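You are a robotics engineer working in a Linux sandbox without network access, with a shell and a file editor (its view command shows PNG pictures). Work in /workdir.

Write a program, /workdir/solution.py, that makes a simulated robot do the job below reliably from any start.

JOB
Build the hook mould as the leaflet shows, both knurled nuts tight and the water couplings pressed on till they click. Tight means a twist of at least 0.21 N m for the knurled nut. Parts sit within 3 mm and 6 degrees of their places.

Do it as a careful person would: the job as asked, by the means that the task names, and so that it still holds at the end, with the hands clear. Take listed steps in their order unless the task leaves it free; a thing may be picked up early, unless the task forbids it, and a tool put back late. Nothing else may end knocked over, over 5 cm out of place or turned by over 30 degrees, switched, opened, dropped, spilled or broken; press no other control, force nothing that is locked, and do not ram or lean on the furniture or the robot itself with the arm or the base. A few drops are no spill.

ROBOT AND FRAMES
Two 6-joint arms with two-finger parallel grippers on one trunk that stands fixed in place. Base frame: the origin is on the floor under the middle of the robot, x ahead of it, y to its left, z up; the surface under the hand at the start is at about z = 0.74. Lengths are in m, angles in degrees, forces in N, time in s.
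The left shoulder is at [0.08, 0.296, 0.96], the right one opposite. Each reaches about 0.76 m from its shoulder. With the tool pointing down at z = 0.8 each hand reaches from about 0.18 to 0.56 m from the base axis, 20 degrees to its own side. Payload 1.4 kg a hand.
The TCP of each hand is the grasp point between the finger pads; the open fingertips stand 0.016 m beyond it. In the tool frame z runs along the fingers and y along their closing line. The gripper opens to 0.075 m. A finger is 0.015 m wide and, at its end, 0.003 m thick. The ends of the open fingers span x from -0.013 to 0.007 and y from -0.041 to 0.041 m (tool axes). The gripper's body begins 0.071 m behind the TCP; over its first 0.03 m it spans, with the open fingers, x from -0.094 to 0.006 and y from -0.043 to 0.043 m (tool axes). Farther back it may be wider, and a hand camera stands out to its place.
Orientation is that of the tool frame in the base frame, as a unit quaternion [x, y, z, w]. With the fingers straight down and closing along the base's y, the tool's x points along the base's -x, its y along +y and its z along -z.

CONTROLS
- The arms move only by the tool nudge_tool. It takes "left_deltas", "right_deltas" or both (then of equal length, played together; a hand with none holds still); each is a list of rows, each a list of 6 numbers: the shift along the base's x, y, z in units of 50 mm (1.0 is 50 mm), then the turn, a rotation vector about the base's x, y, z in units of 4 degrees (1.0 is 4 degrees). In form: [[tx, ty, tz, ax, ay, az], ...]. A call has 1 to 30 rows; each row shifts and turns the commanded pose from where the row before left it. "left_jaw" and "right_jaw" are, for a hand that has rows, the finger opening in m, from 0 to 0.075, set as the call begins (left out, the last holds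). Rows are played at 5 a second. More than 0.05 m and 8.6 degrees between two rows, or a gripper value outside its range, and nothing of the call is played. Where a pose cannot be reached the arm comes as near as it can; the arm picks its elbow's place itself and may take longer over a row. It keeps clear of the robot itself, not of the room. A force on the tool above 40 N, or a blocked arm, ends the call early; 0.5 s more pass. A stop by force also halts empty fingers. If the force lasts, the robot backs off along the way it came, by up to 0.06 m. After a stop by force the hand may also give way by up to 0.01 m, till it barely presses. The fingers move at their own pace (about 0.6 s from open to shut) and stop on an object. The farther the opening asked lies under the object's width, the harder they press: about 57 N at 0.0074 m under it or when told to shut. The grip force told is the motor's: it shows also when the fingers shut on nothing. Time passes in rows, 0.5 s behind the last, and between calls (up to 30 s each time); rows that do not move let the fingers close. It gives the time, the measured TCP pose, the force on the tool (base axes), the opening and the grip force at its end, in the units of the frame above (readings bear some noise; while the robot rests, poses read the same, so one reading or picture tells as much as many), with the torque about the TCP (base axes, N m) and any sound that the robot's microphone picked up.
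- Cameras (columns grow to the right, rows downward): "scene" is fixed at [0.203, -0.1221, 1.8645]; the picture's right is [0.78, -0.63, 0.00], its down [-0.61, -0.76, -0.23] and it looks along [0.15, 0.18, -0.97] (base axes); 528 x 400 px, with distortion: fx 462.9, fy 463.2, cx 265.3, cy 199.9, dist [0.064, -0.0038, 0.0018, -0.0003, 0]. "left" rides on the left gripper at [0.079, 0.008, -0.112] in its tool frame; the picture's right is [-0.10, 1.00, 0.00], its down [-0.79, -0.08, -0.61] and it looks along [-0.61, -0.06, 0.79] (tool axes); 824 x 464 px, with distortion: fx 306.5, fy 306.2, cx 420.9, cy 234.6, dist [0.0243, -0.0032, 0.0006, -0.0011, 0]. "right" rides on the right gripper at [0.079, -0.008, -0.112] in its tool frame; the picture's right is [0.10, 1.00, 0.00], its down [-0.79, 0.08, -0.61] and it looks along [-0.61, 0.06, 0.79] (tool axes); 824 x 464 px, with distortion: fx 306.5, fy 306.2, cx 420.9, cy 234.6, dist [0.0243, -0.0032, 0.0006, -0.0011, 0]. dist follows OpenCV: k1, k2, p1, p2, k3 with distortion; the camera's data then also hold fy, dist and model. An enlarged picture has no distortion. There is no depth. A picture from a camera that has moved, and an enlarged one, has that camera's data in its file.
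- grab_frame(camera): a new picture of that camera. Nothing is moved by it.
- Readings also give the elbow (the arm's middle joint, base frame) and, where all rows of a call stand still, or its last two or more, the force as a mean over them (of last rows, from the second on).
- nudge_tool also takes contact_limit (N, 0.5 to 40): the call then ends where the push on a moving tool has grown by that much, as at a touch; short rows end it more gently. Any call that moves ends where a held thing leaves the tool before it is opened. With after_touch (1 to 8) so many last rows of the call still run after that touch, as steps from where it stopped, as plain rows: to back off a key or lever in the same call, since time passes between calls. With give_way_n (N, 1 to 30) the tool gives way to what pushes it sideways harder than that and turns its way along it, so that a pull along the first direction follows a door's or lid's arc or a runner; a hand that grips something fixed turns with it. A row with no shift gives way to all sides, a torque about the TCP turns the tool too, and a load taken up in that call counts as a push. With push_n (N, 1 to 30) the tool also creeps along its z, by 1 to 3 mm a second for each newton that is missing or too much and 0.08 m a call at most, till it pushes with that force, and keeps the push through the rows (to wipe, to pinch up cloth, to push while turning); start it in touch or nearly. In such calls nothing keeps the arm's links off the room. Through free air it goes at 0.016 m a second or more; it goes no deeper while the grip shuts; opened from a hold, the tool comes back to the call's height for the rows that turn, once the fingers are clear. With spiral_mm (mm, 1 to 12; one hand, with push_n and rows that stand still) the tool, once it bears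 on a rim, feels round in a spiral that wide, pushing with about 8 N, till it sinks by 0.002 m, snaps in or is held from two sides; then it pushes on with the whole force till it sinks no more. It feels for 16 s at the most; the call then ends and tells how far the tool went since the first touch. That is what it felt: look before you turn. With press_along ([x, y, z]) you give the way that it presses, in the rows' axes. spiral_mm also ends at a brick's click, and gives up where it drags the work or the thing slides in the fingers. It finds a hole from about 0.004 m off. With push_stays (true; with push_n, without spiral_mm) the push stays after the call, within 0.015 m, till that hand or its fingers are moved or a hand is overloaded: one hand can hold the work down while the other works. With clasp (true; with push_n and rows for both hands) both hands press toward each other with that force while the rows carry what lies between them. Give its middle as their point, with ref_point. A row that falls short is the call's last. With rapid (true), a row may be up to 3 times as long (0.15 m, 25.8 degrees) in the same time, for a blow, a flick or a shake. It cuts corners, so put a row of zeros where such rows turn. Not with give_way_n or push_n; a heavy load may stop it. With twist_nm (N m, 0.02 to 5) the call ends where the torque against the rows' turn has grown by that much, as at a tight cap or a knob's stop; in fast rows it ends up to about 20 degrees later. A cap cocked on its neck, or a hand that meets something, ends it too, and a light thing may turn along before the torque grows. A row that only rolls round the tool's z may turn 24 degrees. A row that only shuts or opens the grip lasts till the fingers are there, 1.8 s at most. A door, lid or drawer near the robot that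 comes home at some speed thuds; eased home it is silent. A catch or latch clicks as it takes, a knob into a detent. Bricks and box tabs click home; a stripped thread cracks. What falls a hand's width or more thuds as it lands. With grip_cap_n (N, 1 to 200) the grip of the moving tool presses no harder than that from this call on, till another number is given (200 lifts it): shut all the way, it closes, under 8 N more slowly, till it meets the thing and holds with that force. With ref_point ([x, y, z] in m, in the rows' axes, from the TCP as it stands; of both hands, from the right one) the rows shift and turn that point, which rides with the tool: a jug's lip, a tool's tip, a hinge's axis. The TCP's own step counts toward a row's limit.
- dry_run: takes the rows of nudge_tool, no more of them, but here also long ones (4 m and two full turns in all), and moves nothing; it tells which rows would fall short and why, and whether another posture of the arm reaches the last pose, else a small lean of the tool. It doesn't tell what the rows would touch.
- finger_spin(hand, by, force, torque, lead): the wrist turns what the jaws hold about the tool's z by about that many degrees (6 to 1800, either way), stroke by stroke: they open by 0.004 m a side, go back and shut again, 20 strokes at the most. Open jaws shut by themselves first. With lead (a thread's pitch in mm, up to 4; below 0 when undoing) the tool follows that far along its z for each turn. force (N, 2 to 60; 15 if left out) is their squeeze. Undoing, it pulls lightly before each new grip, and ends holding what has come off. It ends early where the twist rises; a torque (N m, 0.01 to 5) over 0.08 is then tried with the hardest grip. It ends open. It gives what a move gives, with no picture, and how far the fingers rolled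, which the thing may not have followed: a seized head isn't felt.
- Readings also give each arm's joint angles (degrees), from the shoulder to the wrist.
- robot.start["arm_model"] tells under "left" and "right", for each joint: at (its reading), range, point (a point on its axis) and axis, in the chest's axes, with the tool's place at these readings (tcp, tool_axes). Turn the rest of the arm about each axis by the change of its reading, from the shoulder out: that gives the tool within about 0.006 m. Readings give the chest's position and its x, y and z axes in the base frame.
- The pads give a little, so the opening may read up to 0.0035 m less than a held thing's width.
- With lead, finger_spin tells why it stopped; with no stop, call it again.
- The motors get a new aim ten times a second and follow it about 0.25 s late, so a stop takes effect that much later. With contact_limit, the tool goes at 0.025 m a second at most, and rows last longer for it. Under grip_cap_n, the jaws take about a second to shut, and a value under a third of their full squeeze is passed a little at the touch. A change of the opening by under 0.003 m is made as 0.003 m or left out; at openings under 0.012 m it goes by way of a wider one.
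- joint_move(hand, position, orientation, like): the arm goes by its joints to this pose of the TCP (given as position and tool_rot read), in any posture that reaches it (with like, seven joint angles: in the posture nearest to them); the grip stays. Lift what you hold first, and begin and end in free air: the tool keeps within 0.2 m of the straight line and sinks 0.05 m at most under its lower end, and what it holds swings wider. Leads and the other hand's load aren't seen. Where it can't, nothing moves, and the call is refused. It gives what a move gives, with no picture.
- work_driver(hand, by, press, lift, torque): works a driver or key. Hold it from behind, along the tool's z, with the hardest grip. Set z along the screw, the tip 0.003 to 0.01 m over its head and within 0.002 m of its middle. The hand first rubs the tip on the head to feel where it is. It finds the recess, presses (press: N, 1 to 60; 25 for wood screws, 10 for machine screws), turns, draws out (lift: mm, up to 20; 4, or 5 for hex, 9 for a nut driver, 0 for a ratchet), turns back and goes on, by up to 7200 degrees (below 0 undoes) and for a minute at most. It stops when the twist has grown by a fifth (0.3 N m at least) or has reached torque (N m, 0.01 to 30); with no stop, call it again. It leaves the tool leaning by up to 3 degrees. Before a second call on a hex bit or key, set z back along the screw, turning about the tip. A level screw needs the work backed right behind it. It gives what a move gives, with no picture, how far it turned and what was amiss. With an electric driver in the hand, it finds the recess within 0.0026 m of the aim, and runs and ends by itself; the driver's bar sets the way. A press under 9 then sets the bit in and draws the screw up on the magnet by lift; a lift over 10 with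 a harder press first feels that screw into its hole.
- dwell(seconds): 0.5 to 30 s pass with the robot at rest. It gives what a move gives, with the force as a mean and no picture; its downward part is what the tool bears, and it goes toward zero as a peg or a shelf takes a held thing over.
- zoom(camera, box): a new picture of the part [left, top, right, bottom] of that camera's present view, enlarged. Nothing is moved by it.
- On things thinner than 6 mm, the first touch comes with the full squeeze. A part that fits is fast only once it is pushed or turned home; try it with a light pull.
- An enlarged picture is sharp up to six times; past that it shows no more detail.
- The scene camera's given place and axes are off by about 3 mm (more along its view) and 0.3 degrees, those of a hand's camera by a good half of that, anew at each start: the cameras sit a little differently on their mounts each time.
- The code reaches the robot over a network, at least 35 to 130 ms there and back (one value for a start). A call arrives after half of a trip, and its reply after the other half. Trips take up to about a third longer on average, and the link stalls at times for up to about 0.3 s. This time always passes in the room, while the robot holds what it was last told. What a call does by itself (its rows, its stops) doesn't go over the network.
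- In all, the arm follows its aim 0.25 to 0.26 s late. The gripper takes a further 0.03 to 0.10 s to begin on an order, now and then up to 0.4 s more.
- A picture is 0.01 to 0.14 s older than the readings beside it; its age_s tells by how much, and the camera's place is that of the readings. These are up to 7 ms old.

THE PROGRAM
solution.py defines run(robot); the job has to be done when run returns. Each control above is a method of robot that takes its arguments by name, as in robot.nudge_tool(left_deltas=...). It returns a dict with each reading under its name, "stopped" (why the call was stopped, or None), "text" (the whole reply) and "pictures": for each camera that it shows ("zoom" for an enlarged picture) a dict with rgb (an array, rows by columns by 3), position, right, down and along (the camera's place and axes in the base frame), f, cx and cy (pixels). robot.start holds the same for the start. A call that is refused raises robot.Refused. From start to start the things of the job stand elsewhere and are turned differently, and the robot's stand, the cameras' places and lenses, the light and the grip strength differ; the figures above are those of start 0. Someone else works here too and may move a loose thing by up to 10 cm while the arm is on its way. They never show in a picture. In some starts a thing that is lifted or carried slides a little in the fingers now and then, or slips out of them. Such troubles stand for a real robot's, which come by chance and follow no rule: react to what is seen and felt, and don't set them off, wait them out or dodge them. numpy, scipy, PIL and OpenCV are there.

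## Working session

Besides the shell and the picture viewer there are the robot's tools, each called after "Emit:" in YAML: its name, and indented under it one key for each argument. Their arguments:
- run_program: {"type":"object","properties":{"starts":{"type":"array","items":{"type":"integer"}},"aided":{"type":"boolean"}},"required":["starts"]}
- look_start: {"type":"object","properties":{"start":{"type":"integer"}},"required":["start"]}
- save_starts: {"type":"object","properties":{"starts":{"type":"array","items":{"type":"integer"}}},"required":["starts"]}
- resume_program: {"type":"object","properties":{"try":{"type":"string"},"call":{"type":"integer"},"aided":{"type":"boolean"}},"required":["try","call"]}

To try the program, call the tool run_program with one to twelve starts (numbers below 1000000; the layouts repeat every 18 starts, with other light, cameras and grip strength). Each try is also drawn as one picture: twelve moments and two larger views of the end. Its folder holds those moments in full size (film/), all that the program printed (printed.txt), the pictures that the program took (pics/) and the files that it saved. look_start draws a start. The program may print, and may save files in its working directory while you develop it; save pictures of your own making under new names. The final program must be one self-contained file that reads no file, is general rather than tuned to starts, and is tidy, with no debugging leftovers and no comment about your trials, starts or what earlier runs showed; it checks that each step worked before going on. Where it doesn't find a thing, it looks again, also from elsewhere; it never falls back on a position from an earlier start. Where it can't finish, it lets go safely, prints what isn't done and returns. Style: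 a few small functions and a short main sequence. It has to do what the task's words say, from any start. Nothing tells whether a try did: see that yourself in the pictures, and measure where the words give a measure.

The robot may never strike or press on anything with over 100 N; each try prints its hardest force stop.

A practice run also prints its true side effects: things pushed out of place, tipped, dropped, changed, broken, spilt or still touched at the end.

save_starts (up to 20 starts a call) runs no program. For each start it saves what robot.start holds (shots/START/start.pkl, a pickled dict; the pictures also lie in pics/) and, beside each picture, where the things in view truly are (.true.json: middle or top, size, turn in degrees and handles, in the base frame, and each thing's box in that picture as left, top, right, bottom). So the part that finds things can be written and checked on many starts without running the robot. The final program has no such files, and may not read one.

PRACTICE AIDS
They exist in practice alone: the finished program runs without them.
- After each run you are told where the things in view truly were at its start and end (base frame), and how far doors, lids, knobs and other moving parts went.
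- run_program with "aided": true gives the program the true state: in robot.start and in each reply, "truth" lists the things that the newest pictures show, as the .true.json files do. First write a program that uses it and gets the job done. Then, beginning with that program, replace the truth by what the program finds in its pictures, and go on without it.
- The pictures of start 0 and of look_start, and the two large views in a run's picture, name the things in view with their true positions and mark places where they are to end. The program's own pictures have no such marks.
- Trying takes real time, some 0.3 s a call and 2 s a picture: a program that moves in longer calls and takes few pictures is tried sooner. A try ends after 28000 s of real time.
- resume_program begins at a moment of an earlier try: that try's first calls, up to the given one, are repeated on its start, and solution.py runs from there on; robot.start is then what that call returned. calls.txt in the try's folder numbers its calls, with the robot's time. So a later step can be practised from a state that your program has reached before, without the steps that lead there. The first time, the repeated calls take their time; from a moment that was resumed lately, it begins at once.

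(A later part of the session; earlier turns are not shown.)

```bash
cd /workdir && cat src/a_geometry.py src/b_parts.py src/c_arm.py
```

```text
import functools

import cv2
import numpy as np
from scipy.spatial import ConvexHull
from scipy.spatial.transform import Rotation

cv2.setNumThreads(1)

# ---------------------------------------------------------------- geometry

TABLE = 740.0
BARE, GREY, BRASS, RED, BLUE, UNSEEN = range(6)
RANDOM = np.random.default_rng(0)


def turn(axis, degrees):
    """Rotation matrix about a coordinate axis (0, 1, 2)."""
    c, s = np.cos(np.radians(degrees)), np.sin(np.radians(degrees))
    i, j = (axis + 1) % 3, (axis + 2) % 3
    R = np.zeros(c.shape + (3, 3))
    R[..., axis, axis], R[..., i, i], R[..., i, j], R[..., j, i], R[..., j, j] = 1, c, -s, s, c
    return R


def pose(p=(0, 0, 0), R=np.eye(3)):
    T = np.zeros(R.shape[:-2] + (4, 4))
    T[..., :3, :3], T[..., :3, 3], T[..., 3, 3] = R, p, 1
    return T


def flat(x, y, z, yaw=0.0):
    return pose((x, y, z), turn(2, yaw))


def inv(T):
    return pose(-T[:3, :3].T @ T[:3, 3], T[:3, :3].T)


def apply(T, points):
    """Points moved by one pose, or by each of many."""
    return np.asarray(points, float) @ T[..., :3, :3].swapaxes(-1, -2) + (T[:, None, :3, 3] if T.ndim > 2 else T[:3, 3])


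def from_twist(v):
    """Pose from a shift and a rotation vector in degrees."""
    return pose(v[:3], cv2.Rodrigues(np.radians(np.asarray(v[3:], float)))[0])


def to_twist(T):
    return np.r_[T[:3, 3], Rotation.from_matrix(T[:3, :3]).as_rotvec(degrees=True)]


def raised(T, height):
    return pose((0, 0, height)) @ T


def heading(T):
    return np.degrees(np.arctan2(T[1, 0], T[0, 0]))


def lean(T):
    return np.degrees(np.arccos(np.clip(T[2, 2], -1, 1)))


def norm(v):
    return np.sqrt(np.einsum("...i,...i", v, v))


def from_twists(twists):
    return pose(twists[:, :3], Rotation.from_rotvec(twists[:, 3:], degrees=True).as_matrix())


def some(count, limit):
    """Indices of at most `limit` items, evenly spread."""
    return np.linspace(0, count - 1, min(count, limit)).astype(int)


class Shape:
    """Convex solids (for hiding and collisions) and the edges that a camera can see."""

    FACES = 18

    def __init__(self, tint=GREY):
        self.tint, self.corners, self.rods, self.planes = tint, [], [], np.zeros((0, self.FACES, 4))
        self.points, self.steps, self.skin = np.zeros((3, 0, 3))
        self.tints = np.zeros(0, int)

    def solid(self, corners, tint=None):
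        hull = ConvexHull(corners)
        self.planes = np.r_[self.planes, [np.resize(np.unique(hull.equations.round(5), axis=0), (self.FACES, 4))]]
        weights = RANDOM.dirichlet((0.6, 0.6, 0.6), int(hull.area / 8 / len(hull.simplices)) + 5)
        skin = np.vstack([hull.points, *(weights @ hull.points[hull.simplices])])
        skin = skin[np.unique(np.floor(skin / max(3, hull.area ** 0.5 / 30)), axis=0, return_index=True)[1]]
        self.skin, self.tints = np.r_[self.skin, skin], np.r_[self.tints, [tint or self.tint] * len(skin)]
        self.corners.append(hull.points)
        self.colours = tuple(set(self.tints) - {UNSEEN})
        self.centres = np.array([(c.min(0) + c.max(0)) / 2 for c in self.corners])
        self.radii = np.array([norm(c - m).max() for c, m in zip(self.corners, self.centres)])
        self.low, self.high = np.vstack(self.corners).min(0), np.vstack(self.corners).max(0)
        return self

    def line(self, *path):
        for a, b in zip(np.array(path[:-1], float), np.array(path[1:], float)):
            n = int(np.ceil(norm(b - a) / (2.5 if norm(b - a) < 60 else 5)))
            self.points = np.r_[self.points, a + (np.arange(n)[:, None] + 0.5) / n * (b - a)]
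            self.steps = np.r_[self.steps, np.tile((b - a) / n, (n, 1))]
        return self

    def outline(self, corners, z):
        return self.line(*[(x, y, z) for x, y in corners + corners[:1]])

    def circle(self, x, y, r, z):
        a = np.linspace(0, 2 * np.pi, int(8 + 2 * r), endpoint=False)
        self.points = np.r_[self.points, np.c_[x + r * np.cos(a), y + r * np.sin(a), 0 * a + z]]
        self.steps = np.r_[self.steps, np.c_[-np.sin(a), np.cos(a), 0 * a] * r * a[1]]
        return self

    def block(self, x0, x1, y0, y1, z0, z1):
        return self.solid([(x, y, z) for x in (x0, x1) for y in (y0, y1) for z in (z0, z1)])

    def frame(self, length, width, z0, z1):
        corners = rectangle(0, length, width)
        for x, y in corners:
            self.line((x, y, z0), (x, y, z1))
        return self.outline(corners, z0).outline(corners, z1)

    def box(self, length, width, height, bevel=0.0):
        x, y = length / 2 - bevel, width / 2 - bevel
        return self.block(-x, x, -y, y, bevel, height - bevel).frame(2 * x, 2 * y, bevel, height - bevel)

    def rod(self, x, y, r, z0, z1, rims=(), tint=None):
        a = np.arange(16) * np.pi / 8
        self.solid([(x + r * c, y + r * s, z) for c, s in zip(np.cos(a), np.sin(a)) for z in (z0, z1)], tint)
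        self.rods += [(x, y, r, z) for z in np.arange(z0 + 1.25, z1, 2.5)]
        for z in rims:
            self.circle(x, y, r, z)
        return self

    def edges(self, eye):
        """Edge points and their steps along the edge, with the outlines of rods as seen from eye."""
        if not self.rods:
            return self.points, self.steps
        x, y, r, z = np.array(self.rods * 2).T
        side = np.repeat([1, -1], len(self.rods))
        away = np.maximum(np.hypot(eye[0] - x, eye[1] - y), r)
        a = np.arctan2(eye[1] - y, eye[0] - x) + side * np.arccos(r / away)
        outline = np.c_[x + r * np.cos(a), y + r * np.sin(a), z]
        return np.r_[self.points, outline], np.r_[self.steps, np.tile((0, 0, 2.5), (len(z), 1))]


def rectangle(x, length, width):
    return [(x + i * length / 2, j * width / 2) for i, j in ((-1, -1), (1, -1), (1, 1), (-1, 1))]


class Body:
    """Something with a pose that pictures can improve."""

    def __init__(self, kind, T, stance=np.eye(4), shape=None, perched=False):
        self.kind, self.pose, self.stance, self.shape = kind, T, stance, shape or SHAPES[kind]
        self.sigma, self.share, self.perched = 3.0, None, perched

    def footing(self):
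        """The frame under a body that rests in its stance: level on the table, unless it is perched on something."""
        T = self.pose @ inv(self.stance)
        return T if self.perched else flat(*T[:2, 3], TABLE, heading(T))

    def drop(self, eye):
        """Shift the body along the line of sight till it rests on its footing."""
        ray, height = self.pose[:3, 3] - eye, (self.pose @ inv(self.stance) - self.footing())[2, 3]
        self.pose = pose(-ray * height * ray[2] / (ray[2] ** 2 + 0.05 * ray @ ray)) @ self.pose
        self.pose = self.footing() @ self.stance


# ---------------------------------------------------------------- the parts (origin: middle of the underside)

POST, GUIDE, NIPPLE = 106, 49, 58
POCKETS = (-69, -29, 29, 69)
PINS = ((-63, 8.5), (-23, 8.5), (23, -8.5), (63, -8.5))
HOOK = [(-13.3, 16.9), (-3.4, 20.7), (6, 17), (7.7, 6.7), (2.5, 3.6), (0.4, 6.4), (3.5, 8.6), (2.4, 13.9), (-3.5, 16.3),
        (-9.8, 13.8), (-9.9, -3.9), (13, -9.5), (14.9, -12.5), (14.6, -16.5), (12, -19.3), (-12.5, -21.3), (-15.3, -19.2)]


def make_shapes():
    base, ejector, cover = Shape().box(262, 80, 16), Shape(RED).box(176, 50, 10), Shape().box(242, 56, 12)
    pocket = Shape().block(-121, 121, -28, 28, 0, 10).frame(242, 56, 0, 16)
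    spacer = Shape().box(30, 56, 30).circle(0, 0, 6.6, 30)
    runner = Shape().box(14, 48, 16, 0.45)
    for k in (-1, 1):
        base.rod(k * POST, 0, 6, 16, 83, [16]).rod(k * POST, 0, 5.2, 83, 96.5).circle(k * POST, 0, 4, 98)
        base.rod(k * GUIDE, 0, 4, 16, 40, [16]).circle(k * GUIDE, 0, 2.2, 44).rod(k * POST, k * 19, 2.5, 16, 22)
        spacer.circle(0, k * 19, 3.1, 30)
        ejector.circle(k * GUIDE, 0, 4.5, 10)
        pocket.block(-121, 121, k * 24.5, k * 28, 10, 16).circle(k * POST, 0, 6.6, 16)
        for x0, x1 in ((7.5, 10.5), (47.5, 50.5), (87.5, 121)):
            pocket.block(k * x0, k * x1, -28, 28, 10, 16)
        runner.line((-7, 2 * k, 16), (7, 2 * k, 16))
        cover.circle(k * POST, 0, 6.6, 12).rod(k * NIPPLE, 0, 3.6, 12, 20, [12], BRASS).circle(k * NIPPLE, 0, 2, 22)
    for x, y in PINS:
        ejector.rod(x, y, 2, 10, 53, tint=UNSEEN)
        pocket.circle(x, y, 2.6, 10)
    for x in (0, *POCKETS):
        pocket.outline(rectangle(x, 37 if x else 15, 49), 16).outline(rectangle(x, 37 if x else 15, 49), 10)
    insert = Shape(BRASS).box(36, 48, 16, 0.35).circle(-6.1, -8.4, 2.55, 16).outline(HOOK, 16.1)
    return {
        "base": base, "pocket plate": pocket, "cover plate": cover.circle(0, 0, 6.6, 12), "ejector plate": ejector,
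        "spacer": spacer, "insert": insert.outline([(-9.3, -12.5), (9.4, -13.1), (9.4, -15.6), (-9.3, -15.3)], 16.1),
        "wooden block": Shape(BRASS).box(40, 40, 20).circle(0, 0, 7, 20),
        "ring": Shape().rod(0, 0, 23, 0, 10, [0, 10]).circle(0, 0, 11.7, 10),
        "runner bar": runner,
        "coupling": Shape(BLUE).rod(0, 0, 9, 0, 16.2, [0, 16.2]).circle(0, 0, 4.2, 0)
        .rod(0, 0, 8.5, 16.2, 17.4, tint=BRASS).rod(0, 0, 4.1, 20, 33.7, tint=BRASS).circle(0, 0, 3.6, 33.7),
        "nut": Shape(BRASS).rod(0, 0, 14.9, 3.5, 14, [3.5, 14]).rod(0, 0, 10, 0, 3.5).circle(0, 0, 5.2, 14),
        "bush": Shape().rod(0, 0, 11, 11.5, 28, [11.5, 28]).rod(0, 0, 5.8, 0, 11.5, [0.3]).circle(0, 0, 9.3, 29.7),
        "spring": Shape(BLUE).rod(0, 0, 7.8, 1.2, 18.8, [1.2, 18.8]).circle(0, 0, 5.5, 18.8),
    }


@functools.lru_cache(maxsize=None)
def hand_shape(gap):
    """The gripper with its camera and wrist, in the tool frame."""
    hand = Shape().block(-94, 8, -45, 45, -105, -70).block(-85, 5, -38, 38, -210, -105).block(5, 94, -22, 22, -140, -116)
    sections = ((16, -5, 3), (-9, -31, 7.5), (-54, -90, 26))
    for k in (-1, 1):
        for piece in (sections[:2], sections[1:]):
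            hand.solid([(x, k * (gap / 2 + y), z) for z, back, width in piece for x in (back, 7) for y in (0, width)])
        hand.block(-94, 8, k * gap / 2, k * (gap / 2 + 28), -75, -54)
    return hand


def finger_outline(gap):
    """The fingers' outlines as their own camera sees them."""
    fingers = Shape().block(0, 1, 0, 1, -201, -200)
    for k in (-1, 1):
        for path in (((7.5, 2.15, 12.1), (7.5, 6.55, -12.9), (7.5, 18.6, -41.9)), ((7.5, -0.2, 13.2), (7.5, 1.8, 13.2)),
                     ((-10.8, 0, 10.1), (-25.4, 0, -10.9), (-38.6, 0, -31.9))):
            fingers.line(*[(x, k * (gap / 2 + y), z) for x, y, z in path])
    return fingers


SHAPES = make_shapes()
COUNTS = dict.fromkeys(SHAPES, 1) | {"spacer": 2, "spring": 2, "insert": 4, "nut": 2, "coupling": 2}
TURNS = dict.fromkeys(SHAPES, 180) | dict.fromkeys(("ring", "nut", "bush", "spring", "coupling"), 0) | {"insert": 360}
WAISTS = {"spacer": 15, "insert": 8, "runner bar": 8, "spring": 9.5, "nut": 8.7, "bush": 19.7, "ring": 5, "coupling": 11}
UPRIGHT = np.eye(4)


def stances(kind):
    """The ways in which a thing can rest on the table; the usual one comes first."""
    if kind not in WAISTS:
        return [UPRIGHT]
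    rolls = {"spacer": [(0, 90), (1, 90)], "spring": [(1, 90)], "coupling": [(1, 90)], "ring": [(1, 90)],
             "runner bar": [(1, 90), (1, 180), (0, 90)], "insert": [(1, 180), (1, 90), (1, -90), (0, 90), (0, -90)]}
    turned = [pose(R=turn(*roll)) @ pose((0, 0, -WAISTS[kind])) for roll in rolls.get(kind, [(1, 90), (1, 180)])]
    turned = [raised(T, -apply(T, np.vstack(SHAPES[kind].corners))[:, 2].min()) for T in turned]
    return turned + [UPRIGHT] if kind == "coupling" else [UPRIGHT] + turned


STANCES = {kind: stances(kind) for kind in SHAPES}
# ---------------------------------------------------------------- arms

LINKS = ((0, 0, 0), (20, 0, 0), (0, 0, 264), (0, 0, 252.2), (0, 0, 74), (0, 0, 0))
AXES = (2, 1, 1, 1, 0, 2)
BENT = np.array([0, 0, -13.76, 13.76, 0, 0])
LOW, HIGH = np.array([[-148, -88, 26, -88, -88, -118], [148, 118, 175, 88, 88, 118]])
STIFFNESS = np.radians([80, 80, 80, 8, 7, 7])
TCP, PAD = pose((44, 0, 166.3)), pose((1, 0, 10))
DOWN, LEANS = pose(R=turn(1, 180)), pose(R=turn(1, sorted(range(-45, 46), key=abs)))
HAND_POINTS = np.array([c for corners in hand_shape(60).corners for c in corners if c[2] < -50 or c[2] > 0])
MOUNTS = {"left": (79, 7.75, -112, -28.41, -31.36, 91.78), "right": (79, -7.75, -112, -30.56, -27.74, 81.13)}


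class Trouble(Exception):
    """A step did not go as planned."""


def chain(q, errors=None):
    """The frames from the shoulder to the TCP, each followed by a small error twist."""
    errors = [np.eye(4)] * 8 if errors is None else from_twists(errors)
    frames = [errors[0]]
    for link, axis, angle, error in zip(LINKS, AXES, (q + BENT).T, errors[1:]):
        frames.append(frames[-1] @ pose(link, turn(axis, angle)) @ error)
    return frames + [frames[-1] @ TCP @ errors[7]]


def solve(T):
    """Joint angles for TCP poses relative to the shoulder; out of reach gives a straight elbow."""
    R = T[..., :3, :3]
    x, y, z = np.moveaxis(T[..., :3, 3] - R @ TCP[:3, 3], -1, 0)
    swing = np.arctan2(y, x)
    c, s = np.cos(swing)[..., None], np.sin(swing)[..., None]
    out, side = c * R[..., 0, :] + s * R[..., 1, :], c * R[..., 1, :] - s * R[..., 0, :]
    pitch = np.arctan2(out[..., 2], R[..., 2, 2]) % (2 * np.pi)
    r, h = np.hypot(x, y) - 20 - 74 * np.sin(pitch), z - 74 * np.cos(pitch)
    bend = np.arccos(np.clip((r * r + h * h - 264 ** 2 - 252.2 ** 2) / (2 * 264 * 252.2), -1, 1))
    lift = np.arctan2(r, h) - np.arctan2(252.2 * np.sin(bend), 264 + 252.2 * np.cos(bend))
    wrist = pitch - lift - bend, -np.arcsin(side[..., 2].clip(-1, 1)), np.arctan2(side[..., 0], side[..., 1])
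    return np.degrees(np.stack((swing, lift, bend, *wrist), -1)) - BENT


def margin(q):
    """The degrees left to the nearest joint limit; those of a nearly straight elbow count less."""
    return np.minimum(np.minimum(q - LOW, HIGH - q).min(-1), (q[..., 2] - LOW[2]) * (q[..., 2] + 10) / 100)


def leverage(q, point):
    """The joint torques (N m) for each unit of force at a point of the tool, and of torque (base axes)."""
    frames = chain(q)
    point = apply(frames[-1], point)
    return np.array([np.r_[np.cross(F[:3, i], point - F[:3, 3]) / 1000, F[:3, i]] for F, i in zip(frames[1:], AXES)])


class Kinematics:
    """Where the hand truly is for given joint readings; a Kalman filter learns the arm's errors."""

    def __init__(self, side):
        self.shoulder = pose((60, 300 * side, 960))
        sizes = np.tile([1.5, 1.5, 1.5, 0.1, 0.1, 0.1], (9, 1))
        sizes[0, :2], sizes[7], sizes[8] = 20, (1.5, 1.5, 1.5, 0.5, 0.7, 0.5), 0.7
        self.offsets = [6 * (j + 1) + 3 + axis for j, axis in enumerate(AXES)]
        sizes.flat[self.offsets] = 2.5
        self.errors, self.doubt, self.last = np.zeros(54), np.diag(sizes.ravel() ** 2), np.zeros(6)

    @staticmethod
    def loads(q):
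        """How much the hand's weight bends each joint."""
        return -3.3 * leverage(q, (-44, 0, -116))[:, 2]

    def frames(self, q):
        return [self.shoulder @ F for F in chain(q + self.errors[48:] * self.loads(q), self.errors[:48].reshape(8, 6))]

    def tool(self, q):
        return self.frames(q)[-1]

    def ends(self):
        """The errors at the shoulder and at the tool."""
        return self.shoulder @ from_twist(self.errors[:6]), from_twist(self.errors[42:48])

    def roughly(self, T):
        """Joint readings for one or many tool poses, good to a degree."""
        stand, tool = self.ends()
        return solve(inv(stand) @ T @ inv(tool)) - self.errors[self.offsets]

    def joints(self, T):
        """Joint readings for a tool pose. Where that is out of reach, the tool leans about its fingertips."""
        (stand, tool), q = self.ends(), self.roughly(T).clip(LOW, HIGH)
        for _ in range(3):
            pivot = pose(apply(T, PAD[:3, 3]), turn(2, q[0]))
            rest = inv(self.tool(q)) @ stand @ chain(q + self.errors[self.offsets])[-1] @ tool
            options = self.roughly(pivot @ LEANS @ (inv(pivot) @ T @ rest))
            q = options[np.abs(options - options.clip(LOW, HIGH))[:, 1:4].max(1).argmin()].clip(LOW, HIGH)
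        return q

    def room(self, q, points=HAND_POINTS):
        """How far points of the hand keep from the robot's own stand and shoulder."""
        points = apply(self.shoulder @ chain(q)[-1], points)
        stand = np.max((points * (1, 0, 1) + np.abs(points) * (0, 1, 0)) - (168, 455, 894), -1)
        return np.minimum(stand, norm(points[..., :2] - self.shoulder[:2, 3]) - 96).min(-1)

    def blind(self, q):
        """May the stand hide from the camera what lies before the fingers?"""
        return self.room(q, np.linspace((79, 0, -112), (20, 0, 10), 6)) < 15

    def slope(self, q):
        frames = self.frames(q)
        H = np.hstack([carry_twist(inv(F) @ frames[-1]) for F in frames])
        return np.c_[H, H[:, self.offsets] * self.loads(q)]

    def loosen(self, degrees):
        self.doubt[self.offsets, self.offsets] += np.square(degrees)

    def expect(self, q):
        """The covariance of the tool's pose; play in the gears adds to it whenever the joints have moved."""
        motion, self.last = np.abs(q - self.last), q
        self.loosen(np.sqrt(np.minimum(motion, 0.06) ** 2 + 1e-4 * motion + 1e-4))
        H = self.slope(q)
        return H @ self.doubt @ H.T

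    def learn(self, q, T, covariance):
        """Take in a tool pose and its covariance that were fitted with this filter's own as a prior."""
        H = self.slope(q)
        prior = H @ self.doubt @ H.T
        gain = self.doubt @ H.T @ np.linalg.inv(prior)
        for _ in range(3):
            self.errors += gain @ to_twist(inv(self.tool(q)) @ T)
        self.doubt -= gain @ (prior - covariance) @ gain.T


class Arm:
    def __init__(self, robot, name):
        self.robot, self.name, self.side = robot, name, 1 if name == "left" else -1
        self.model, self.mount = Kinematics(self.side), from_twist(MOUNTS[name])
        self.held, self.grip, self.heard = None, None, ""
        self.note(robot.start)
        self.aim, self.eye_at_rest = self.q, self.eye(robot.start["pictures"][name])
        self.find_mount(View(robot.start["pictures"][name], self))

    def find_mount(self, view):
        """Correct the camera's place on the hand by where it sees the fingers."""
        fingers = Body("fingers", view.hand.pose, shape=finger_outline(self.gap))
        fit([view], [fingers], [Hint(fingers, (2, 2, 2, 0.1, 0.1, 0.1), fingers.pose)], reaches=(8, 5, 3, 2))
        self.mount = inv(fingers.pose) @ view.camera

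    def feel(self, view):
        """Find by sight how the held part lies in the fingers; it may have slid."""
        body, hand, found = self.held, view.hand, []
        length = np.abs(apply(self.grip, np.vstack(body.shape.corners))[:, 0]).max()
        slide = np.array([1, 0.3, 1, 0.4, 1.5 * min(1, 60 / length), 0.4 + (self.gap < 25) * (body.shape.high[0] > 50)])
        for spread in (0.5, 4):
            body.pose = hand.pose @ self.grip
            if spread > 1:
                body.pose = align(view, [body], [hand], hand.pose @ PAD, np.diag(spread * slide) ** 2) @ body.pose
            hint = Hint(body, spread * slide, hand.pose @ self.grip, axes=inv(self.grip) @ PAD)
            share = fit([view], [body], [hint], [hand], (5, 3, 2)).share[body]
            found.append((share - len(found) * (0.04 + 0.012 * np.sum(hint.rows()[0] ** 2)), body.pose))
            if found[0][0] > self.fit_share - 0.06:
                break
        share, T = max(found, key=lambda f: f[0])
        if share > 0.4:
            NOTE("   feel", self.fit_share, [round(f[0], 2) for f in found], to_twist(inv(hand.pose @ PAD) @ T @ inv(self.grip) @ PAD))  #D
            self.grip, self.fit_share = inv(hand.pose) @ T, max(share, self.fit_share - 0.02)
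        body.pose = hand.pose @ self.grip

    def note(self, reply):
        R = Rotation.from_quat(reply[self.name + "_tool_rot"]).as_matrix()
        self.q = solve(inv(self.model.shoulder) @ pose(np.multiply(reply[self.name + "_position"], 1000), R))
        self.gap, self.reply = 1000 * reply[self.name + "_finger_gap"], reply
        self.heard += str(reply.get("heard") or "")

    @property
    def pose(self):
        return self.model.tool(self.q)

    def hand(self):
        return Body("hand", self.pose, shape=hand_shape(round(self.gap)))

    def look(self):
        """A picture, taken once the arm has stopped swinging."""
        for _ in range(5):
            picture = self.robot.grab_frame(camera=self.name)["pictures"][self.name]
            if norm(self.eye(picture) - self.eye_at_rest) < 2.2:
                break
            NOTE("   swinging", self.eye(picture) - self.eye_at_rest)  #D
            self.play([], rest=1)
        return View(picture, self)

    def eye(self, picture):
        """How far the camera was, when it took the picture, from where the last readings put it."""
        return np.multiply(picture["position"], 1000) - apply(self.model.shoulder @ chain(self.q)[-1], MOUNTS[self.name][:3])

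    def play(self, path, step=40, jaw=None, rest=0, **options):
        """Move the aim through joint waypoints, in rows of at most `step` mm."""
        poses, path = [chain(self.aim)[-1]], [q.clip(LOW, HIGH) for q in path]
        for a, b in zip([self.aim, *path], path):
            n = int(np.ceil(max(np.abs(b - a) @ (9, 9, 8, 4.5, 3.5, 1) / step / 3, 1)))
            while True:
                leg = list(chain(np.linspace(a, b, n + 1))[-1])
                size = max(max(norm(r[:3]) * 50 / step, norm(r[3:]) * 4 / min(8.4, step / 3)) for r in rows_between(leg))
                if size <= 1:
                    break
                n = max(n + 1, int(n * size))
            poses += leg[1:]
        rows = rows_between(poses + poses[-1:] * rest)
        if jaw is not None:
            options[self.name + "_jaw"] = float(np.clip(jaw, 0, 75)) / 1000
        short = False
        for i in range(0, len(rows), 30):
            try:
                self.note(self.robot.nudge_tool(**{self.name + "_deltas": rows[i:i + 30]}, **options))
                stopped, short = self.reply["stopped"], short or "short by" in self.reply["text"]
            except self.robot.Refused as refusal:
                stopped = str(refusal)
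            if stopped:
                self.aim = self.q
                raise Trouble(stopped)
        self.aim = self.q if short else [self.aim, *path][-1]
        CALL(self)  #D

    def jaw(self, gap, force=200):
        self.play([], jaw=gap, rest=4, grip_cap_n=force)


def rows_between(poses):
    return [[*(b[:3, 3] - a[:3, 3]) / 50, *to_twist(b @ inv(a))[3:] / 4] for a, b in zip(poses, poses[1:])]
```

```bash
cd /workdir && cat src/d_fit.py src/e_find.py
```

```text
# ---------------------------------------------------------------- fitting shapes to pictures

class View:
    """A picture from an arm's camera, with the hand as a body whose pose can be fitted."""

    def __init__(self, picture, arm):
        self.arm, self.q, self.hand, self.rgb = arm, arm.q, arm.hand(), picture["rgb"]
        self.f = np.array([picture["f"], picture.get("fy", picture["f"])])
        self.centre = np.array([picture["cx"], picture["cy"]])
        self.dist = picture.get("dist", np.zeros(5))
        self.size = np.array(self.rgb.shape[1::-1])
        smooth = cv2.GaussianBlur(self.rgb.astype(np.float32), (0, 0), 0.7)
        self.gx, self.gy = (cv2.Sobel(smooth, -1, i, 1 - i, scale=1 / 8) for i in (1, 0))
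        self.tints = tints_of(smooth)

    @property
    def camera(self):
        return self.hand.pose @ self.arm.mount

    def project(self, points):
        p = apply(inv(self.camera), points)
        x, y = (np.where(p[..., 2] > 20, p[..., i] / np.maximum(p[..., 2], 20), 2.0).clip(-2, 2) for i in (0, 1))
        k1, k2, p1, p2, _ = self.dist
        r2 = x * x + y * y
        s = 1 + r2 * (k1 + k2 * r2) + 2 * (p1 * y + p2 * x)
        return np.stack((x * s + p2 * r2, y * s + p1 * r2), -1) * self.f + self.centre

    def inside(self, uv, border=3):
        return np.all((uv > border) & (uv < self.size - 1 - border), axis=-1)

    def directions(self, blur):
        """The picture's edge directions, as vectors of twice their angle."""
        xx, yy, xy = (np.einsum("ijk,ijk->ij", a, b) for a, b in ((self.gx,) * 2, (self.gy,) * 2, (self.gx, self.gy)))
        return cv2.GaussianBlur(np.dstack((yy - xx, -2 * xy)) / (xx + yy + 80)[..., None], (0, 0), blur)


def tints_of(rgb):
    """Sort the pixels into the blue of the bare table and the colours of the parts. The grey gripper shows the cast."""
    r, g, b = np.moveaxis(rgb / (rgb.sum(2, keepdims=True) + 20), 2, 0)
    table = np.median((b - r)[-70:, 340:500]) + 0.115
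    blueness = b - r - np.median(np.r_[table, (b - r)[np.abs(b - r - table) < 0.05]])
    tests = r - g > 0.2, blueness < -0.19, (blueness < -0.066) | (g > b), blueness > 0.1
    return np.select(tests, (RED, BRASS, GREY, BLUE), BARE).astype(np.uint8)


def sample(image, uv):
    return cv2.remap(image, uv.astype(np.float32), None, cv2.INTER_LINEAR)


class Solids:
    """All convex solids of some bodies, in the base frame."""

    def __init__(self, bodies):
        self.centres = np.vstack([apply(b.pose, b.shape.centres) for b in bodies])
        self.radii = np.concatenate([b.shape.radii for b in bodies])
        self.planes = np.vstack([b.shape.planes @ inv(b.pose) for b in bodies])

    def hide(self, eye, points):
        """Which points cannot be seen from eye?"""
        rays, centres = points - eye, self.centres - eye
        along = (rays / norm(rays)[:, None]) @ centres.T
        near = (np.sum(centres ** 2, 1) - along ** 2 < self.radii ** 2) & (along - self.radii < norm(rays)[:, None])
        i, j = np.nonzero(near)
        height = (self.planes @ np.r_[eye, 1] + 0.25)[j]
        rate = np.einsum("nkd,nd->nk", self.planes[j, :, :3], rays[i]) + 1e-9
        enter = np.where(rate < 0, -height / rate, 0).max(1, initial=0)
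        leave = np.where(rate > 0, -height / rate, 1).min(1, initial=1)
        return np.bincount(i[(enter > 0) & (enter < leave)], minlength=len(points)) > 0

    def distance(self, points, limit=30.0):
        """A lower bound of each point's distance from the solids (below zero: inside), up to limit."""
        i, j = np.nonzero(norm(points[:, None] - self.centres) < self.radii + limit)
        out = np.full(len(points), limit)
        np.minimum.at(out, i, (np.einsum("nkd,nd->nk", self.planes[j, :, :3], points[i]) + self.planes[j, :, 3]).max(1))
        return out


class Edges:
    """The edges of some bodies that a view should show, and what the picture has across them."""

    def __init__(self, view, bodies, solids):
        self.view, self.bodies = view, bodies
        eye = view.camera[:3, 3]
        local = [b.shape.edges(apply(inv(b.pose), eye)) for b in bodies]
        points = np.vstack([apply(b.pose, p) for b, (p, _) in zip(bodies, local)])
        steps = np.vstack([s @ b.pose[:3, :3].T for b, (_, s) in zip(bodies, local)])
        uv = view.project(points)
        keep = np.flatnonzero(view.inside(uv))
        keep = keep[~solids.hide(eye, points[keep])]
        self.owner = np.repeat(np.arange(len(bodies)), [len(p) for p, _ in local])[keep]
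        self.local, self.uv = np.vstack([p for p, _ in local])[keep], uv[keep]
        self.points, self.steps = points[keep], steps[keep]
        along = (view.project(points[keep] + 0.1 * steps[keep]) - self.uv) * 10
        self.weight = np.minimum(norm(along) / 5, 1)
        self.normal = along[:, ::-1] * (1, -1) / (norm(along)[:, None] + 1e-9)

    def search(self, reach):
        """Keep the strongest steps of colour within reach (pixels) of each edge point."""
        offsets = np.arange(-reach - 1, reach + 2.0)
        uv = self.uv[:, None] + self.normal[:, None] * offsets[:, None]
        gx, gy = sample(self.view.gx, uv), sample(self.view.gy, uv)
        nx, ny = self.normal[:, 0, None, None], self.normal[:, 1, None, None]
        across, along = norm(gx * nx + gy * ny), norm(gx * ny - gy * nx)
        a, b, c = across[:, :-2], across[:, 1:-1], across[:, 2:]
        peak = (b > a) & (b >= c) & (b > 1.6 * along[:, 1:-1]) & self.view.inside(uv[:, 1:-1], 1)
        strength = peak * b * b / (b * b + 30) * np.minimum(0.4 + b / 50, 1.3)
        place = offsets[1:-1] + 0.5 * (a - c) / np.minimum(a - 2 * b + c, -1e-6) * peak
        best = np.argsort(-strength, axis=1)[:, :4]
        self.strength, self.place = (np.take_along_axis(v, best, 1) for v in (strength, place))
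        return self

    def match(self, spread):
        """The points in the base frame, how far each is from its picture edge, and how sure that is."""
        poses = np.array([b.pose for b in self.bodies])[self.owner]
        points = np.einsum("nij,nj->ni", poses[:, :3, :3], self.local) + poses[:, :3, 3]
        gaps = self.place - np.sum((self.view.project(points) - self.uv) * self.normal, 1)[:, None]
        w = self.strength * np.exp(-0.5 * (gaps / spread) ** 2)
        return points, np.sum(w * gaps, 1) / (w.sum(1) + 1e-9), w.sum(1) / (w.sum(1) + 0.15)

    def slope(self, points):
        """Pixels across the edge for each mm that a point moves."""
        R = self.view.camera[:3, :3]
        p = apply(inv(self.view.camera), points)
        depth = np.maximum(p[:, 2:], 20)
        g = np.c_[self.normal, -np.sum(self.normal * p[:, :2], 1, keepdims=True) / depth]
        return g * self.view.f[0] / depth @ R.T


def twist_slope(T, points, slope):
    """Turn slopes per mm of point motion into slopes per twist of the frame T."""
    return np.c_[slope @ T[:3, :3], np.radians(np.cross(points - T[:3, 3], slope) @ T[:3, :3])]


class Hint:
    """Expect a body at pose T (relative to an anchor, if given), with sigmas or a covariance in `axes`."""

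    def __init__(self, body, doubt, T, anchor=None, axes=np.eye(4)):
        self.body, self.pose, self.anchor, self.axes = body, T, anchor, axes
        self.weight = np.linalg.inv(np.linalg.cholesky(doubt) if np.ndim(doubt) == 2 else np.diag(doubt))

    def rows(self):
        expected = (self.anchor.pose @ self.pose if self.anchor else self.pose) @ self.axes
        slopes = {self.body: self.weight @ carry_twist(self.axes)}
        if self.anchor:
            slopes[self.anchor] = -self.weight @ carry_twist(self.pose @ self.axes)
        return -self.weight @ to_twist(inv(expected) @ self.body.pose @ self.axes), slopes


def carry_twist(T):
    """The matrix that gives, for a twist of a frame, the twist of the frame T that is fixed in it."""
    R = T[:3, :3].T
    return np.block([[R, R @ np.radians(np.cross(np.eye(3), T[:3, 3])).T], [np.zeros((3, 3)), R]])


def fit(views, bodies, hints, others=(), reaches=(8, 4, 2)):
    """Move the hinted bodies and cameras until the bodies' edges lie on the pictures' edges.

    `others` only hide things. Returns, for each body, the share of its visible edge points that
    have a picture edge on them and the number of those points, and for each hinted one its covariance.
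    """
    free = {b: slice(6 * i, 6 * i + 6) for i, b in enumerate(dict.fromkeys(h.body for h in hints))}
    information = np.eye(6 * len(free))
    for reach in reaches:
        solids = Solids([*bodies, *others])
        found = [e.search(reach) for e in (Edges(v, bodies, solids) for v in views) if len(e.uv)]
        for spread in np.geomspace(0.6 * reach, max(0.25 * reach, 0.7), 4) if free else ():
            rows = [edge_rows(e, spread, free) for e in found] + [hint_rows(h, free) for h in hints]
            J, r = np.vstack([j for j, _ in rows]), np.concatenate([r for _, r in rows])
            information = J.T @ J
            step = np.linalg.solve(information, J.T @ r)
            for body, columns in free.items():
                body.pose = body.pose @ from_twist(step[columns])
    hit, seen = np.zeros((2, len(bodies)))
    for e in found:
        hit += np.bincount(e.owner, e.weight * e.match(0.8)[2], len(bodies))
        seen += np.bincount(e.owner, e.weight, len(bodies))
    covariance = np.linalg.inv(information)
    return Fit(dict(zip(bodies, hit / (seen + 1e-6))), dict(zip(bodies, seen)),
               {b: covariance[c, c] for b, c in free.items()})


class Fit:
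    def __init__(self, share, seen, covariance):
        self.share, self.seen, self.covariance = share, seen, covariance
        self.overall = sum(share[b] * seen[b] for b in share) / (sum(seen.values()) + 12)


def edge_rows(edges, spread, free):
    points, gaps, sure = edges.match(spread)
    slope, J = edges.slope(points), np.zeros((len(gaps), 6 * len(free)))
    if edges.view.hand in free:
        J[:, free[edges.view.hand]] = -twist_slope(edges.view.hand.pose, points, slope)
    for i, body in enumerate(edges.bodies):
        if body in free:
            own = edges.owner == i
            J[own, free[body]] += twist_slope(body.pose, points[own], slope[own])
    w = np.sqrt(edges.weight * sure) / (1.3 * spread)
    return J * w[:, None], gaps * w


def hint_rows(hint, free):
    r, slopes = hint.rows()
    J = np.zeros((6, 6 * len(free)))
    for body, slope in slopes.items():
        if body in free:
            J[:, free[body]] = slope
    return J, r


# ---------------------------------------------------------------- finding things

GRID = np.stack(np.meshgrid(np.arange(140, 820, 5), np.arange(-640, 640, 5), TABLE), -1)[:, :, 0]


def cells(points):
    """The columns and rows of GRID at which points lie."""
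    return (points[..., :2] - GRID[0, 0, :2]) / 5


def heights(points):
    """For each cell of GRID, how high above the table the points reach there."""
    found = np.zeros(GRID.shape[:2], np.float32)
    column, row = cells(points).round().clip(0, np.array(found.shape[::-1]) - 1).astype(int).T
    np.maximum.at(found, (row, column), np.maximum(points[:, 2] - TABLE, 0.1))
    return found


def freedom(body, sigma):
    """How far a body may be off, in the axes of its footing, if its place is known to sigma."""
    spin = 30 * sigma / body.shape.high[0] ** 0.9
    return np.array([sigma, sigma, 0.15, 0.15, 0.15, spin]) + body.perched * np.array([0, 0, sigma, sigma, min(spin, sigma), 0])


def resting(body, sigma, eye=None):
    """Expect a body to rest within sigma of where it is; its size says little on its distance from eye."""
    doubt = np.diag(freedom(body, sigma)) ** 2
    if eye is not None and not body.perched:
        ray = apply(inv(body.footing()), eye) * 0.15 / body.shape.high[1]
        doubt[:3, :3] += np.outer(ray, ray)
    return Hint(body, doubt, body.footing() @ body.stance, axes=inv(body.stance))


def agreement(view, directions, poses, points, steps):
    """How well some edges lie on the picture's edges, for each of many poses."""
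    uv = view.project(apply(poses, points))
    x, y = np.moveaxis(view.project(apply(poses, points + 0.2 * steps)) - uv, -1, 0)
    found = sample(directions, uv)
    return np.mean((found[..., 0] * (x * x - y * y) + found[..., 1] * 2 * x * y) / (x * x + y * y + 0.01), 1)


def align(view, bodies, others, frame, covariance):
    """The shift of some bodies, within a wide doubt in the frame's axes, that best lays them on the picture."""
    edges = Edges(view, bodies, Solids([*bodies, *others]))
    pick, twists = some(len(edges.uv), 300), np.zeros((30, 6))
    points, steps = apply(inv(frame), edges.points[pick]), edges.steps[pick] @ frame[:3, :3]
    for blur, scale in ((6, 1.3), (4, 0.6), (3, 0.3), (2, 0.15), (1.2, 0.07)) if len(pick) else ():
        twists = np.repeat(twists, 30, 0) + scale * RANDOM.multivariate_normal(np.zeros(6), covariance, 900)
        score = agreement(view, view.directions(blur), frame @ from_twists(twists), points, steps)
        twists = twists[np.argsort(-score)[:30]]
    return frame @ from_twist(twists[0]) @ inv(frame)


def unexplained(view, bodies):
    """The picture's tints, without its border and what known bodies account for."""
    tints = view.tints.copy()
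    tints[[0, -1]] = tints[:, [0, -1]] = UNSEEN
    for own in {b.shape.colours for b in bodies}:
        covered = np.zeros_like(tints)
        for points in [apply(b.pose, corners) for b in bodies if b.shape.colours == own for corners in b.shape.corners]:
            if apply(inv(view.camera), points)[:, 2].min() > 20:
                outline = cv2.convexHull(view.project(points).round().astype(np.int32))
                cv2.polylines(cv2.fillConvexPoly(covered, outline, 1), [outline], True, 1, 3)
        tints[(covered > 0) & np.isin(tints, (BARE, GREY, *own))] = UNSEEN
    return tints


def tints_at(view, tints, points):
    u, v = np.moveaxis(view.project(points).round().clip(0, view.size - 1).astype(int), -1, 0)
    return tints[v, u]


def open_table(view):
    """Which cells of GRID are not part of something big that is no table, like the floor or the leaflet."""
    foreign = np.uint8(tints_at(view, view.tints, GRID) != BARE)
    return cv2.dilate(cv2.erode(foreign, np.ones((21, 21))), np.ones((23, 23))) == 0


def likeness(view, tints, shape, stance, poses, count):
    """For each footing: the share of the shape that shows its tints, and of its surroundings that is table."""
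    skin = apply(stance, shape.skin)
    mirrors = (shape.tints == GREY) & (skin[:, 2] < np.percentile(skin[:, 2], 65) - 0.1)
    pick = np.flatnonzero((shape.tints != UNSEEN) & ~mirrors)
    pick = pick[some(len(pick), count)]
    middle, half = (skin.max(0) + skin.min(0)) / 2, np.ptp(skin, axis=0) / 2
    inner = middle + (skin[pick] - middle) * np.maximum(1 - 2 / half, 0.7)
    a = np.linspace(0, 2 * np.pi, count // 2, endpoint=False)
    around = (middle + (half + 9) * (1.3 * np.c_[np.cos(a), np.sin(a), 0 * a]).clip(-1, 1)) * (1, 1, 0)
    on, off = (tints_at(view, tints, apply(poses, p)) for p in (inner, around))
    alike = 0.5 * (on == shape.tints[pick]) + 0.5 * np.isin(on, shape.tints[pick]) + 0.4 * (on == UNSEEN)
    return np.mean(alike, 1), np.mean((off == BARE) + 0.5 * (off == UNSEEN), 1)


def footings(places):
    """Poses from rows of a position and three angles."""
    return pose(places[:, :3], Rotation.from_euler("xyz", places[:, 3:], degrees=True).as_matrix())


def perch(places, skin, relief):
    """Those places on the table where a skin meets the relief, lifted and tipped till it rests there."""
    under = skin[skin[:, 2] < np.ptp(skin[:, 2]) / 6]
    under = under[some(len(under), 80)]
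    lift = sample(relief, cells(apply(footings(places), under))) - under[:, 2]
    places, lift = places[lift.max(1) > 3], lift[lift.max(1) > 3]
    steps = np.array([(a, b) for a in (0, -1, 1) for b in (0, -1, 1)])
    for size in (0.27, 0.18, 0.09, 0.045, 0.02):
        step = size * steps[np.argmin([(lift - under[:, :2] @ s).max(1) for s in size * steps], 0)]
        lift -= step @ under[:, :2].T
        places[:, 3:5] += np.degrees(step[:, ::-1]) * (1, -1)
    places[:, 2] += lift.max(1)
    return places


def candidates(view, tints, kind, stance, around=None, relief=None):
    """The few places on the table, or on a relief, where a thing of this kind would best explain the picture."""
    shape, above, perched = SHAPES[kind], 1e3 * stance[2, :3], relief is not None
    near = norm(GRID - view.camera[:3, 3]) < 1.9 * (view.camera[2, 3] - TABLE)
    if around is not None:
        near = norm(GRID[..., :2] - around[:2]) < 25
    skin = apply(stance, shape.skin)
    tops = GRID + np.multiply.outer(np.percentile(skin[:, 2], 65) + (relief if perched else 0), (0, 0, 1))
    alike = np.isin(tints_at(view, tints, tops), shape.colours)
    seeds = GRID[near & (cv2.dilate(np.uint8(alike), np.ones((5, 5))) > 0 if perched else alike & open_table(view))]
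    period = TURNS[kind] if lean(stance) < 1 else 360
    places = np.repeat(np.c_[seeds, 0 * seeds][some(len(seeds), 1000)], 12 if period else 1, 0)
    places[:, 5] = RANDOM.uniform(0, period, len(places))
    if perched and len(places):
        places = perch(places, skin, relief)
    points, steps = shape.edges(above)
    pick = np.flatnonzero(~Solids([Body(kind, np.eye(4))]).hide(above, points))
    pick = pick[some(len(pick), 80)]
    points, steps = apply(stance, points[pick]), steps[pick] @ stance[:3, :3].T
    wander = np.array([4, 4, 3 * perched, 3 * perched, 2 * perched, min(300 / shape.high[0], 15, period)])
    for blur, keep, scale in ((0, 60, 1), (2.5, 30, 0.5), (1.5, 12, 0.25), (1.0, 4, 0)):
        if not len(places):
            return []
        poses = footings(places)
        colour, bare = likeness(view, tints, shape, stance, poses, 48 if blur else 24)
        score = colour + 0.7 * bare + (blur and 1.5 * blur * agreement(view, view.directions(blur), poses, points, steps))
        best = distinct(places, np.where((colour > 0.4) & (bare > 0.3), score, -1), 3 * wander * max(scale, 0.5), keep)
        places = np.repeat(best, 25 if scale else 1, 0)
        places += scale * wander * RANDOM.normal(size=places.shape)
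    poses = footings(places)
    reversed_too = np.r_[poses, poses[:2 * (period == 360)] @ flat(0, 0, 0, 180)]
    return [Body(kind, T @ stance, stance, perched=perched) for T in reversed_too]


def beneath(view, kind, T):
    """The best guess for a part that went straight down from the pose T, as it does on a post or in a pocket."""
    poses = np.array([raised(T, -depth) for depth in np.arange(0, max(T[2, 3] - TABLE - 12, 1), 1.5)])
    body = Body(kind, poses[len(poses) // 2])
    edges = Edges(view, [body], Solids([body]))
    if lean(T) > 20 or len(edges.uv) < 20:
        return []
    score = agreement(view, view.directions(2), poses, edges.local, edges.steps @ T[:3, :3])
    return [Body(kind, poses[score.argmax()], UPRIGHT, perched=True)]


def distinct(places, score, apart, count):
    """The best places, no two of them alike."""
    chosen = []
    while len(chosen) < count and score.max() > 0:
        chosen.append(places[score.argmax()])
        score = np.where(np.all(np.abs(places - chosen[-1]) <= apart, 1), -1, score)
    return np.reshape(chosen, (-1, 6))


def barbed(view, tints, body):
    """Is there brass right next to a blue part? That tells a coupling from a spring."""
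    disc = np.array([(x, y, 0) for x in range(-20, 21) for y in range(-20, 21) if x * x + y * y < 400])
    found = tints_at(view, tints, apply(body.pose, (0, 0, 9)) + disc @ view.camera[:3, :3].T)
    return np.sum(found == BRASS) > 0.08 * np.sum(found == BLUE)


def evidence(view, bodies, others):
    """How far the picture bears out the edges that some bodies should show."""
    result = fit([view], bodies, [], others, (2,))
    return sum((result.share[b] - 0.45) * result.seen[b] for b in bodies)


def merit(view, tints, body, known, lenience=0.0):
    """Fit a guessed body to the picture. Gives how well it explains it, or 0 if that is not good enough."""
    result = fit([view], [body], [resting(body, 3)], known, reaches=(4, 2))
    body.share, seen = result.share[body], result.seen[body]
    (colour,), (bare,) = likeness(view, tints, body.shape, body.stance, body.footing()[None], 100)
    FOUND(view, body.kind, body.share, seen, colour, bare, body)  #D
    if body.shape.tint == BLUE:
        good = body.share > 0.42 - lenience / 2 and barbed(view, tints, body) == (body.kind == "coupling")
    else:
        good = body.share > (0.48 if body.kind == "bush" else 0.55) - lenience + 0.5 * max(0.7 - bare, 0) * (not body.perched)
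    good = good and seen > 0.08 * (1 + body.perched) * len(body.shape.points)
    if good and body.perched:
        near = [b for b in known if b.kind != "hand"]
        others = [b for b in known if b not in near]
        good = evidence(view, [body, *near], others) > evidence(view, near, others) + (0.12 - lenience) * seen
        colour = max(colour, 0.65 * (colour > 0.37 and body.shape.tint == GREY))
    return (body.share + colour - 0.9) * seen ** 0.5 * (1 - 0.08 * body.perched) if good and colour > 0.6 - lenience else 0


def find_base(view):
    """The base in a picture from an arm that is not yet calibrated: (merit, hand's pose seen from the base)."""
    start, prior, found = view.hand.pose, view.arm.model.expect(view.q), [(0, None)]
    for base in candidates(view, unexplained(view, [view.hand]), "base", np.eye(4)):
        swing = carry_twist(inv(base.pose) @ start) * (5, 5, 6, 2.5, 2.5, 1.5)
        view.hand.pose = inv(align(view, [base], [view.hand], start, swing @ swing.T)) @ start
        result = fit([view], [base], [Hint(view.hand, prior, start), resting(base, 20)], [view.hand], reaches=(5, 3, 2))
        found.append(((result.share[base] - 0.5) * result.seen[base], inv(base.pose) @ view.hand.pose))
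        view.hand.pose = start
    return max(found, key=lambda f: f[0])
```

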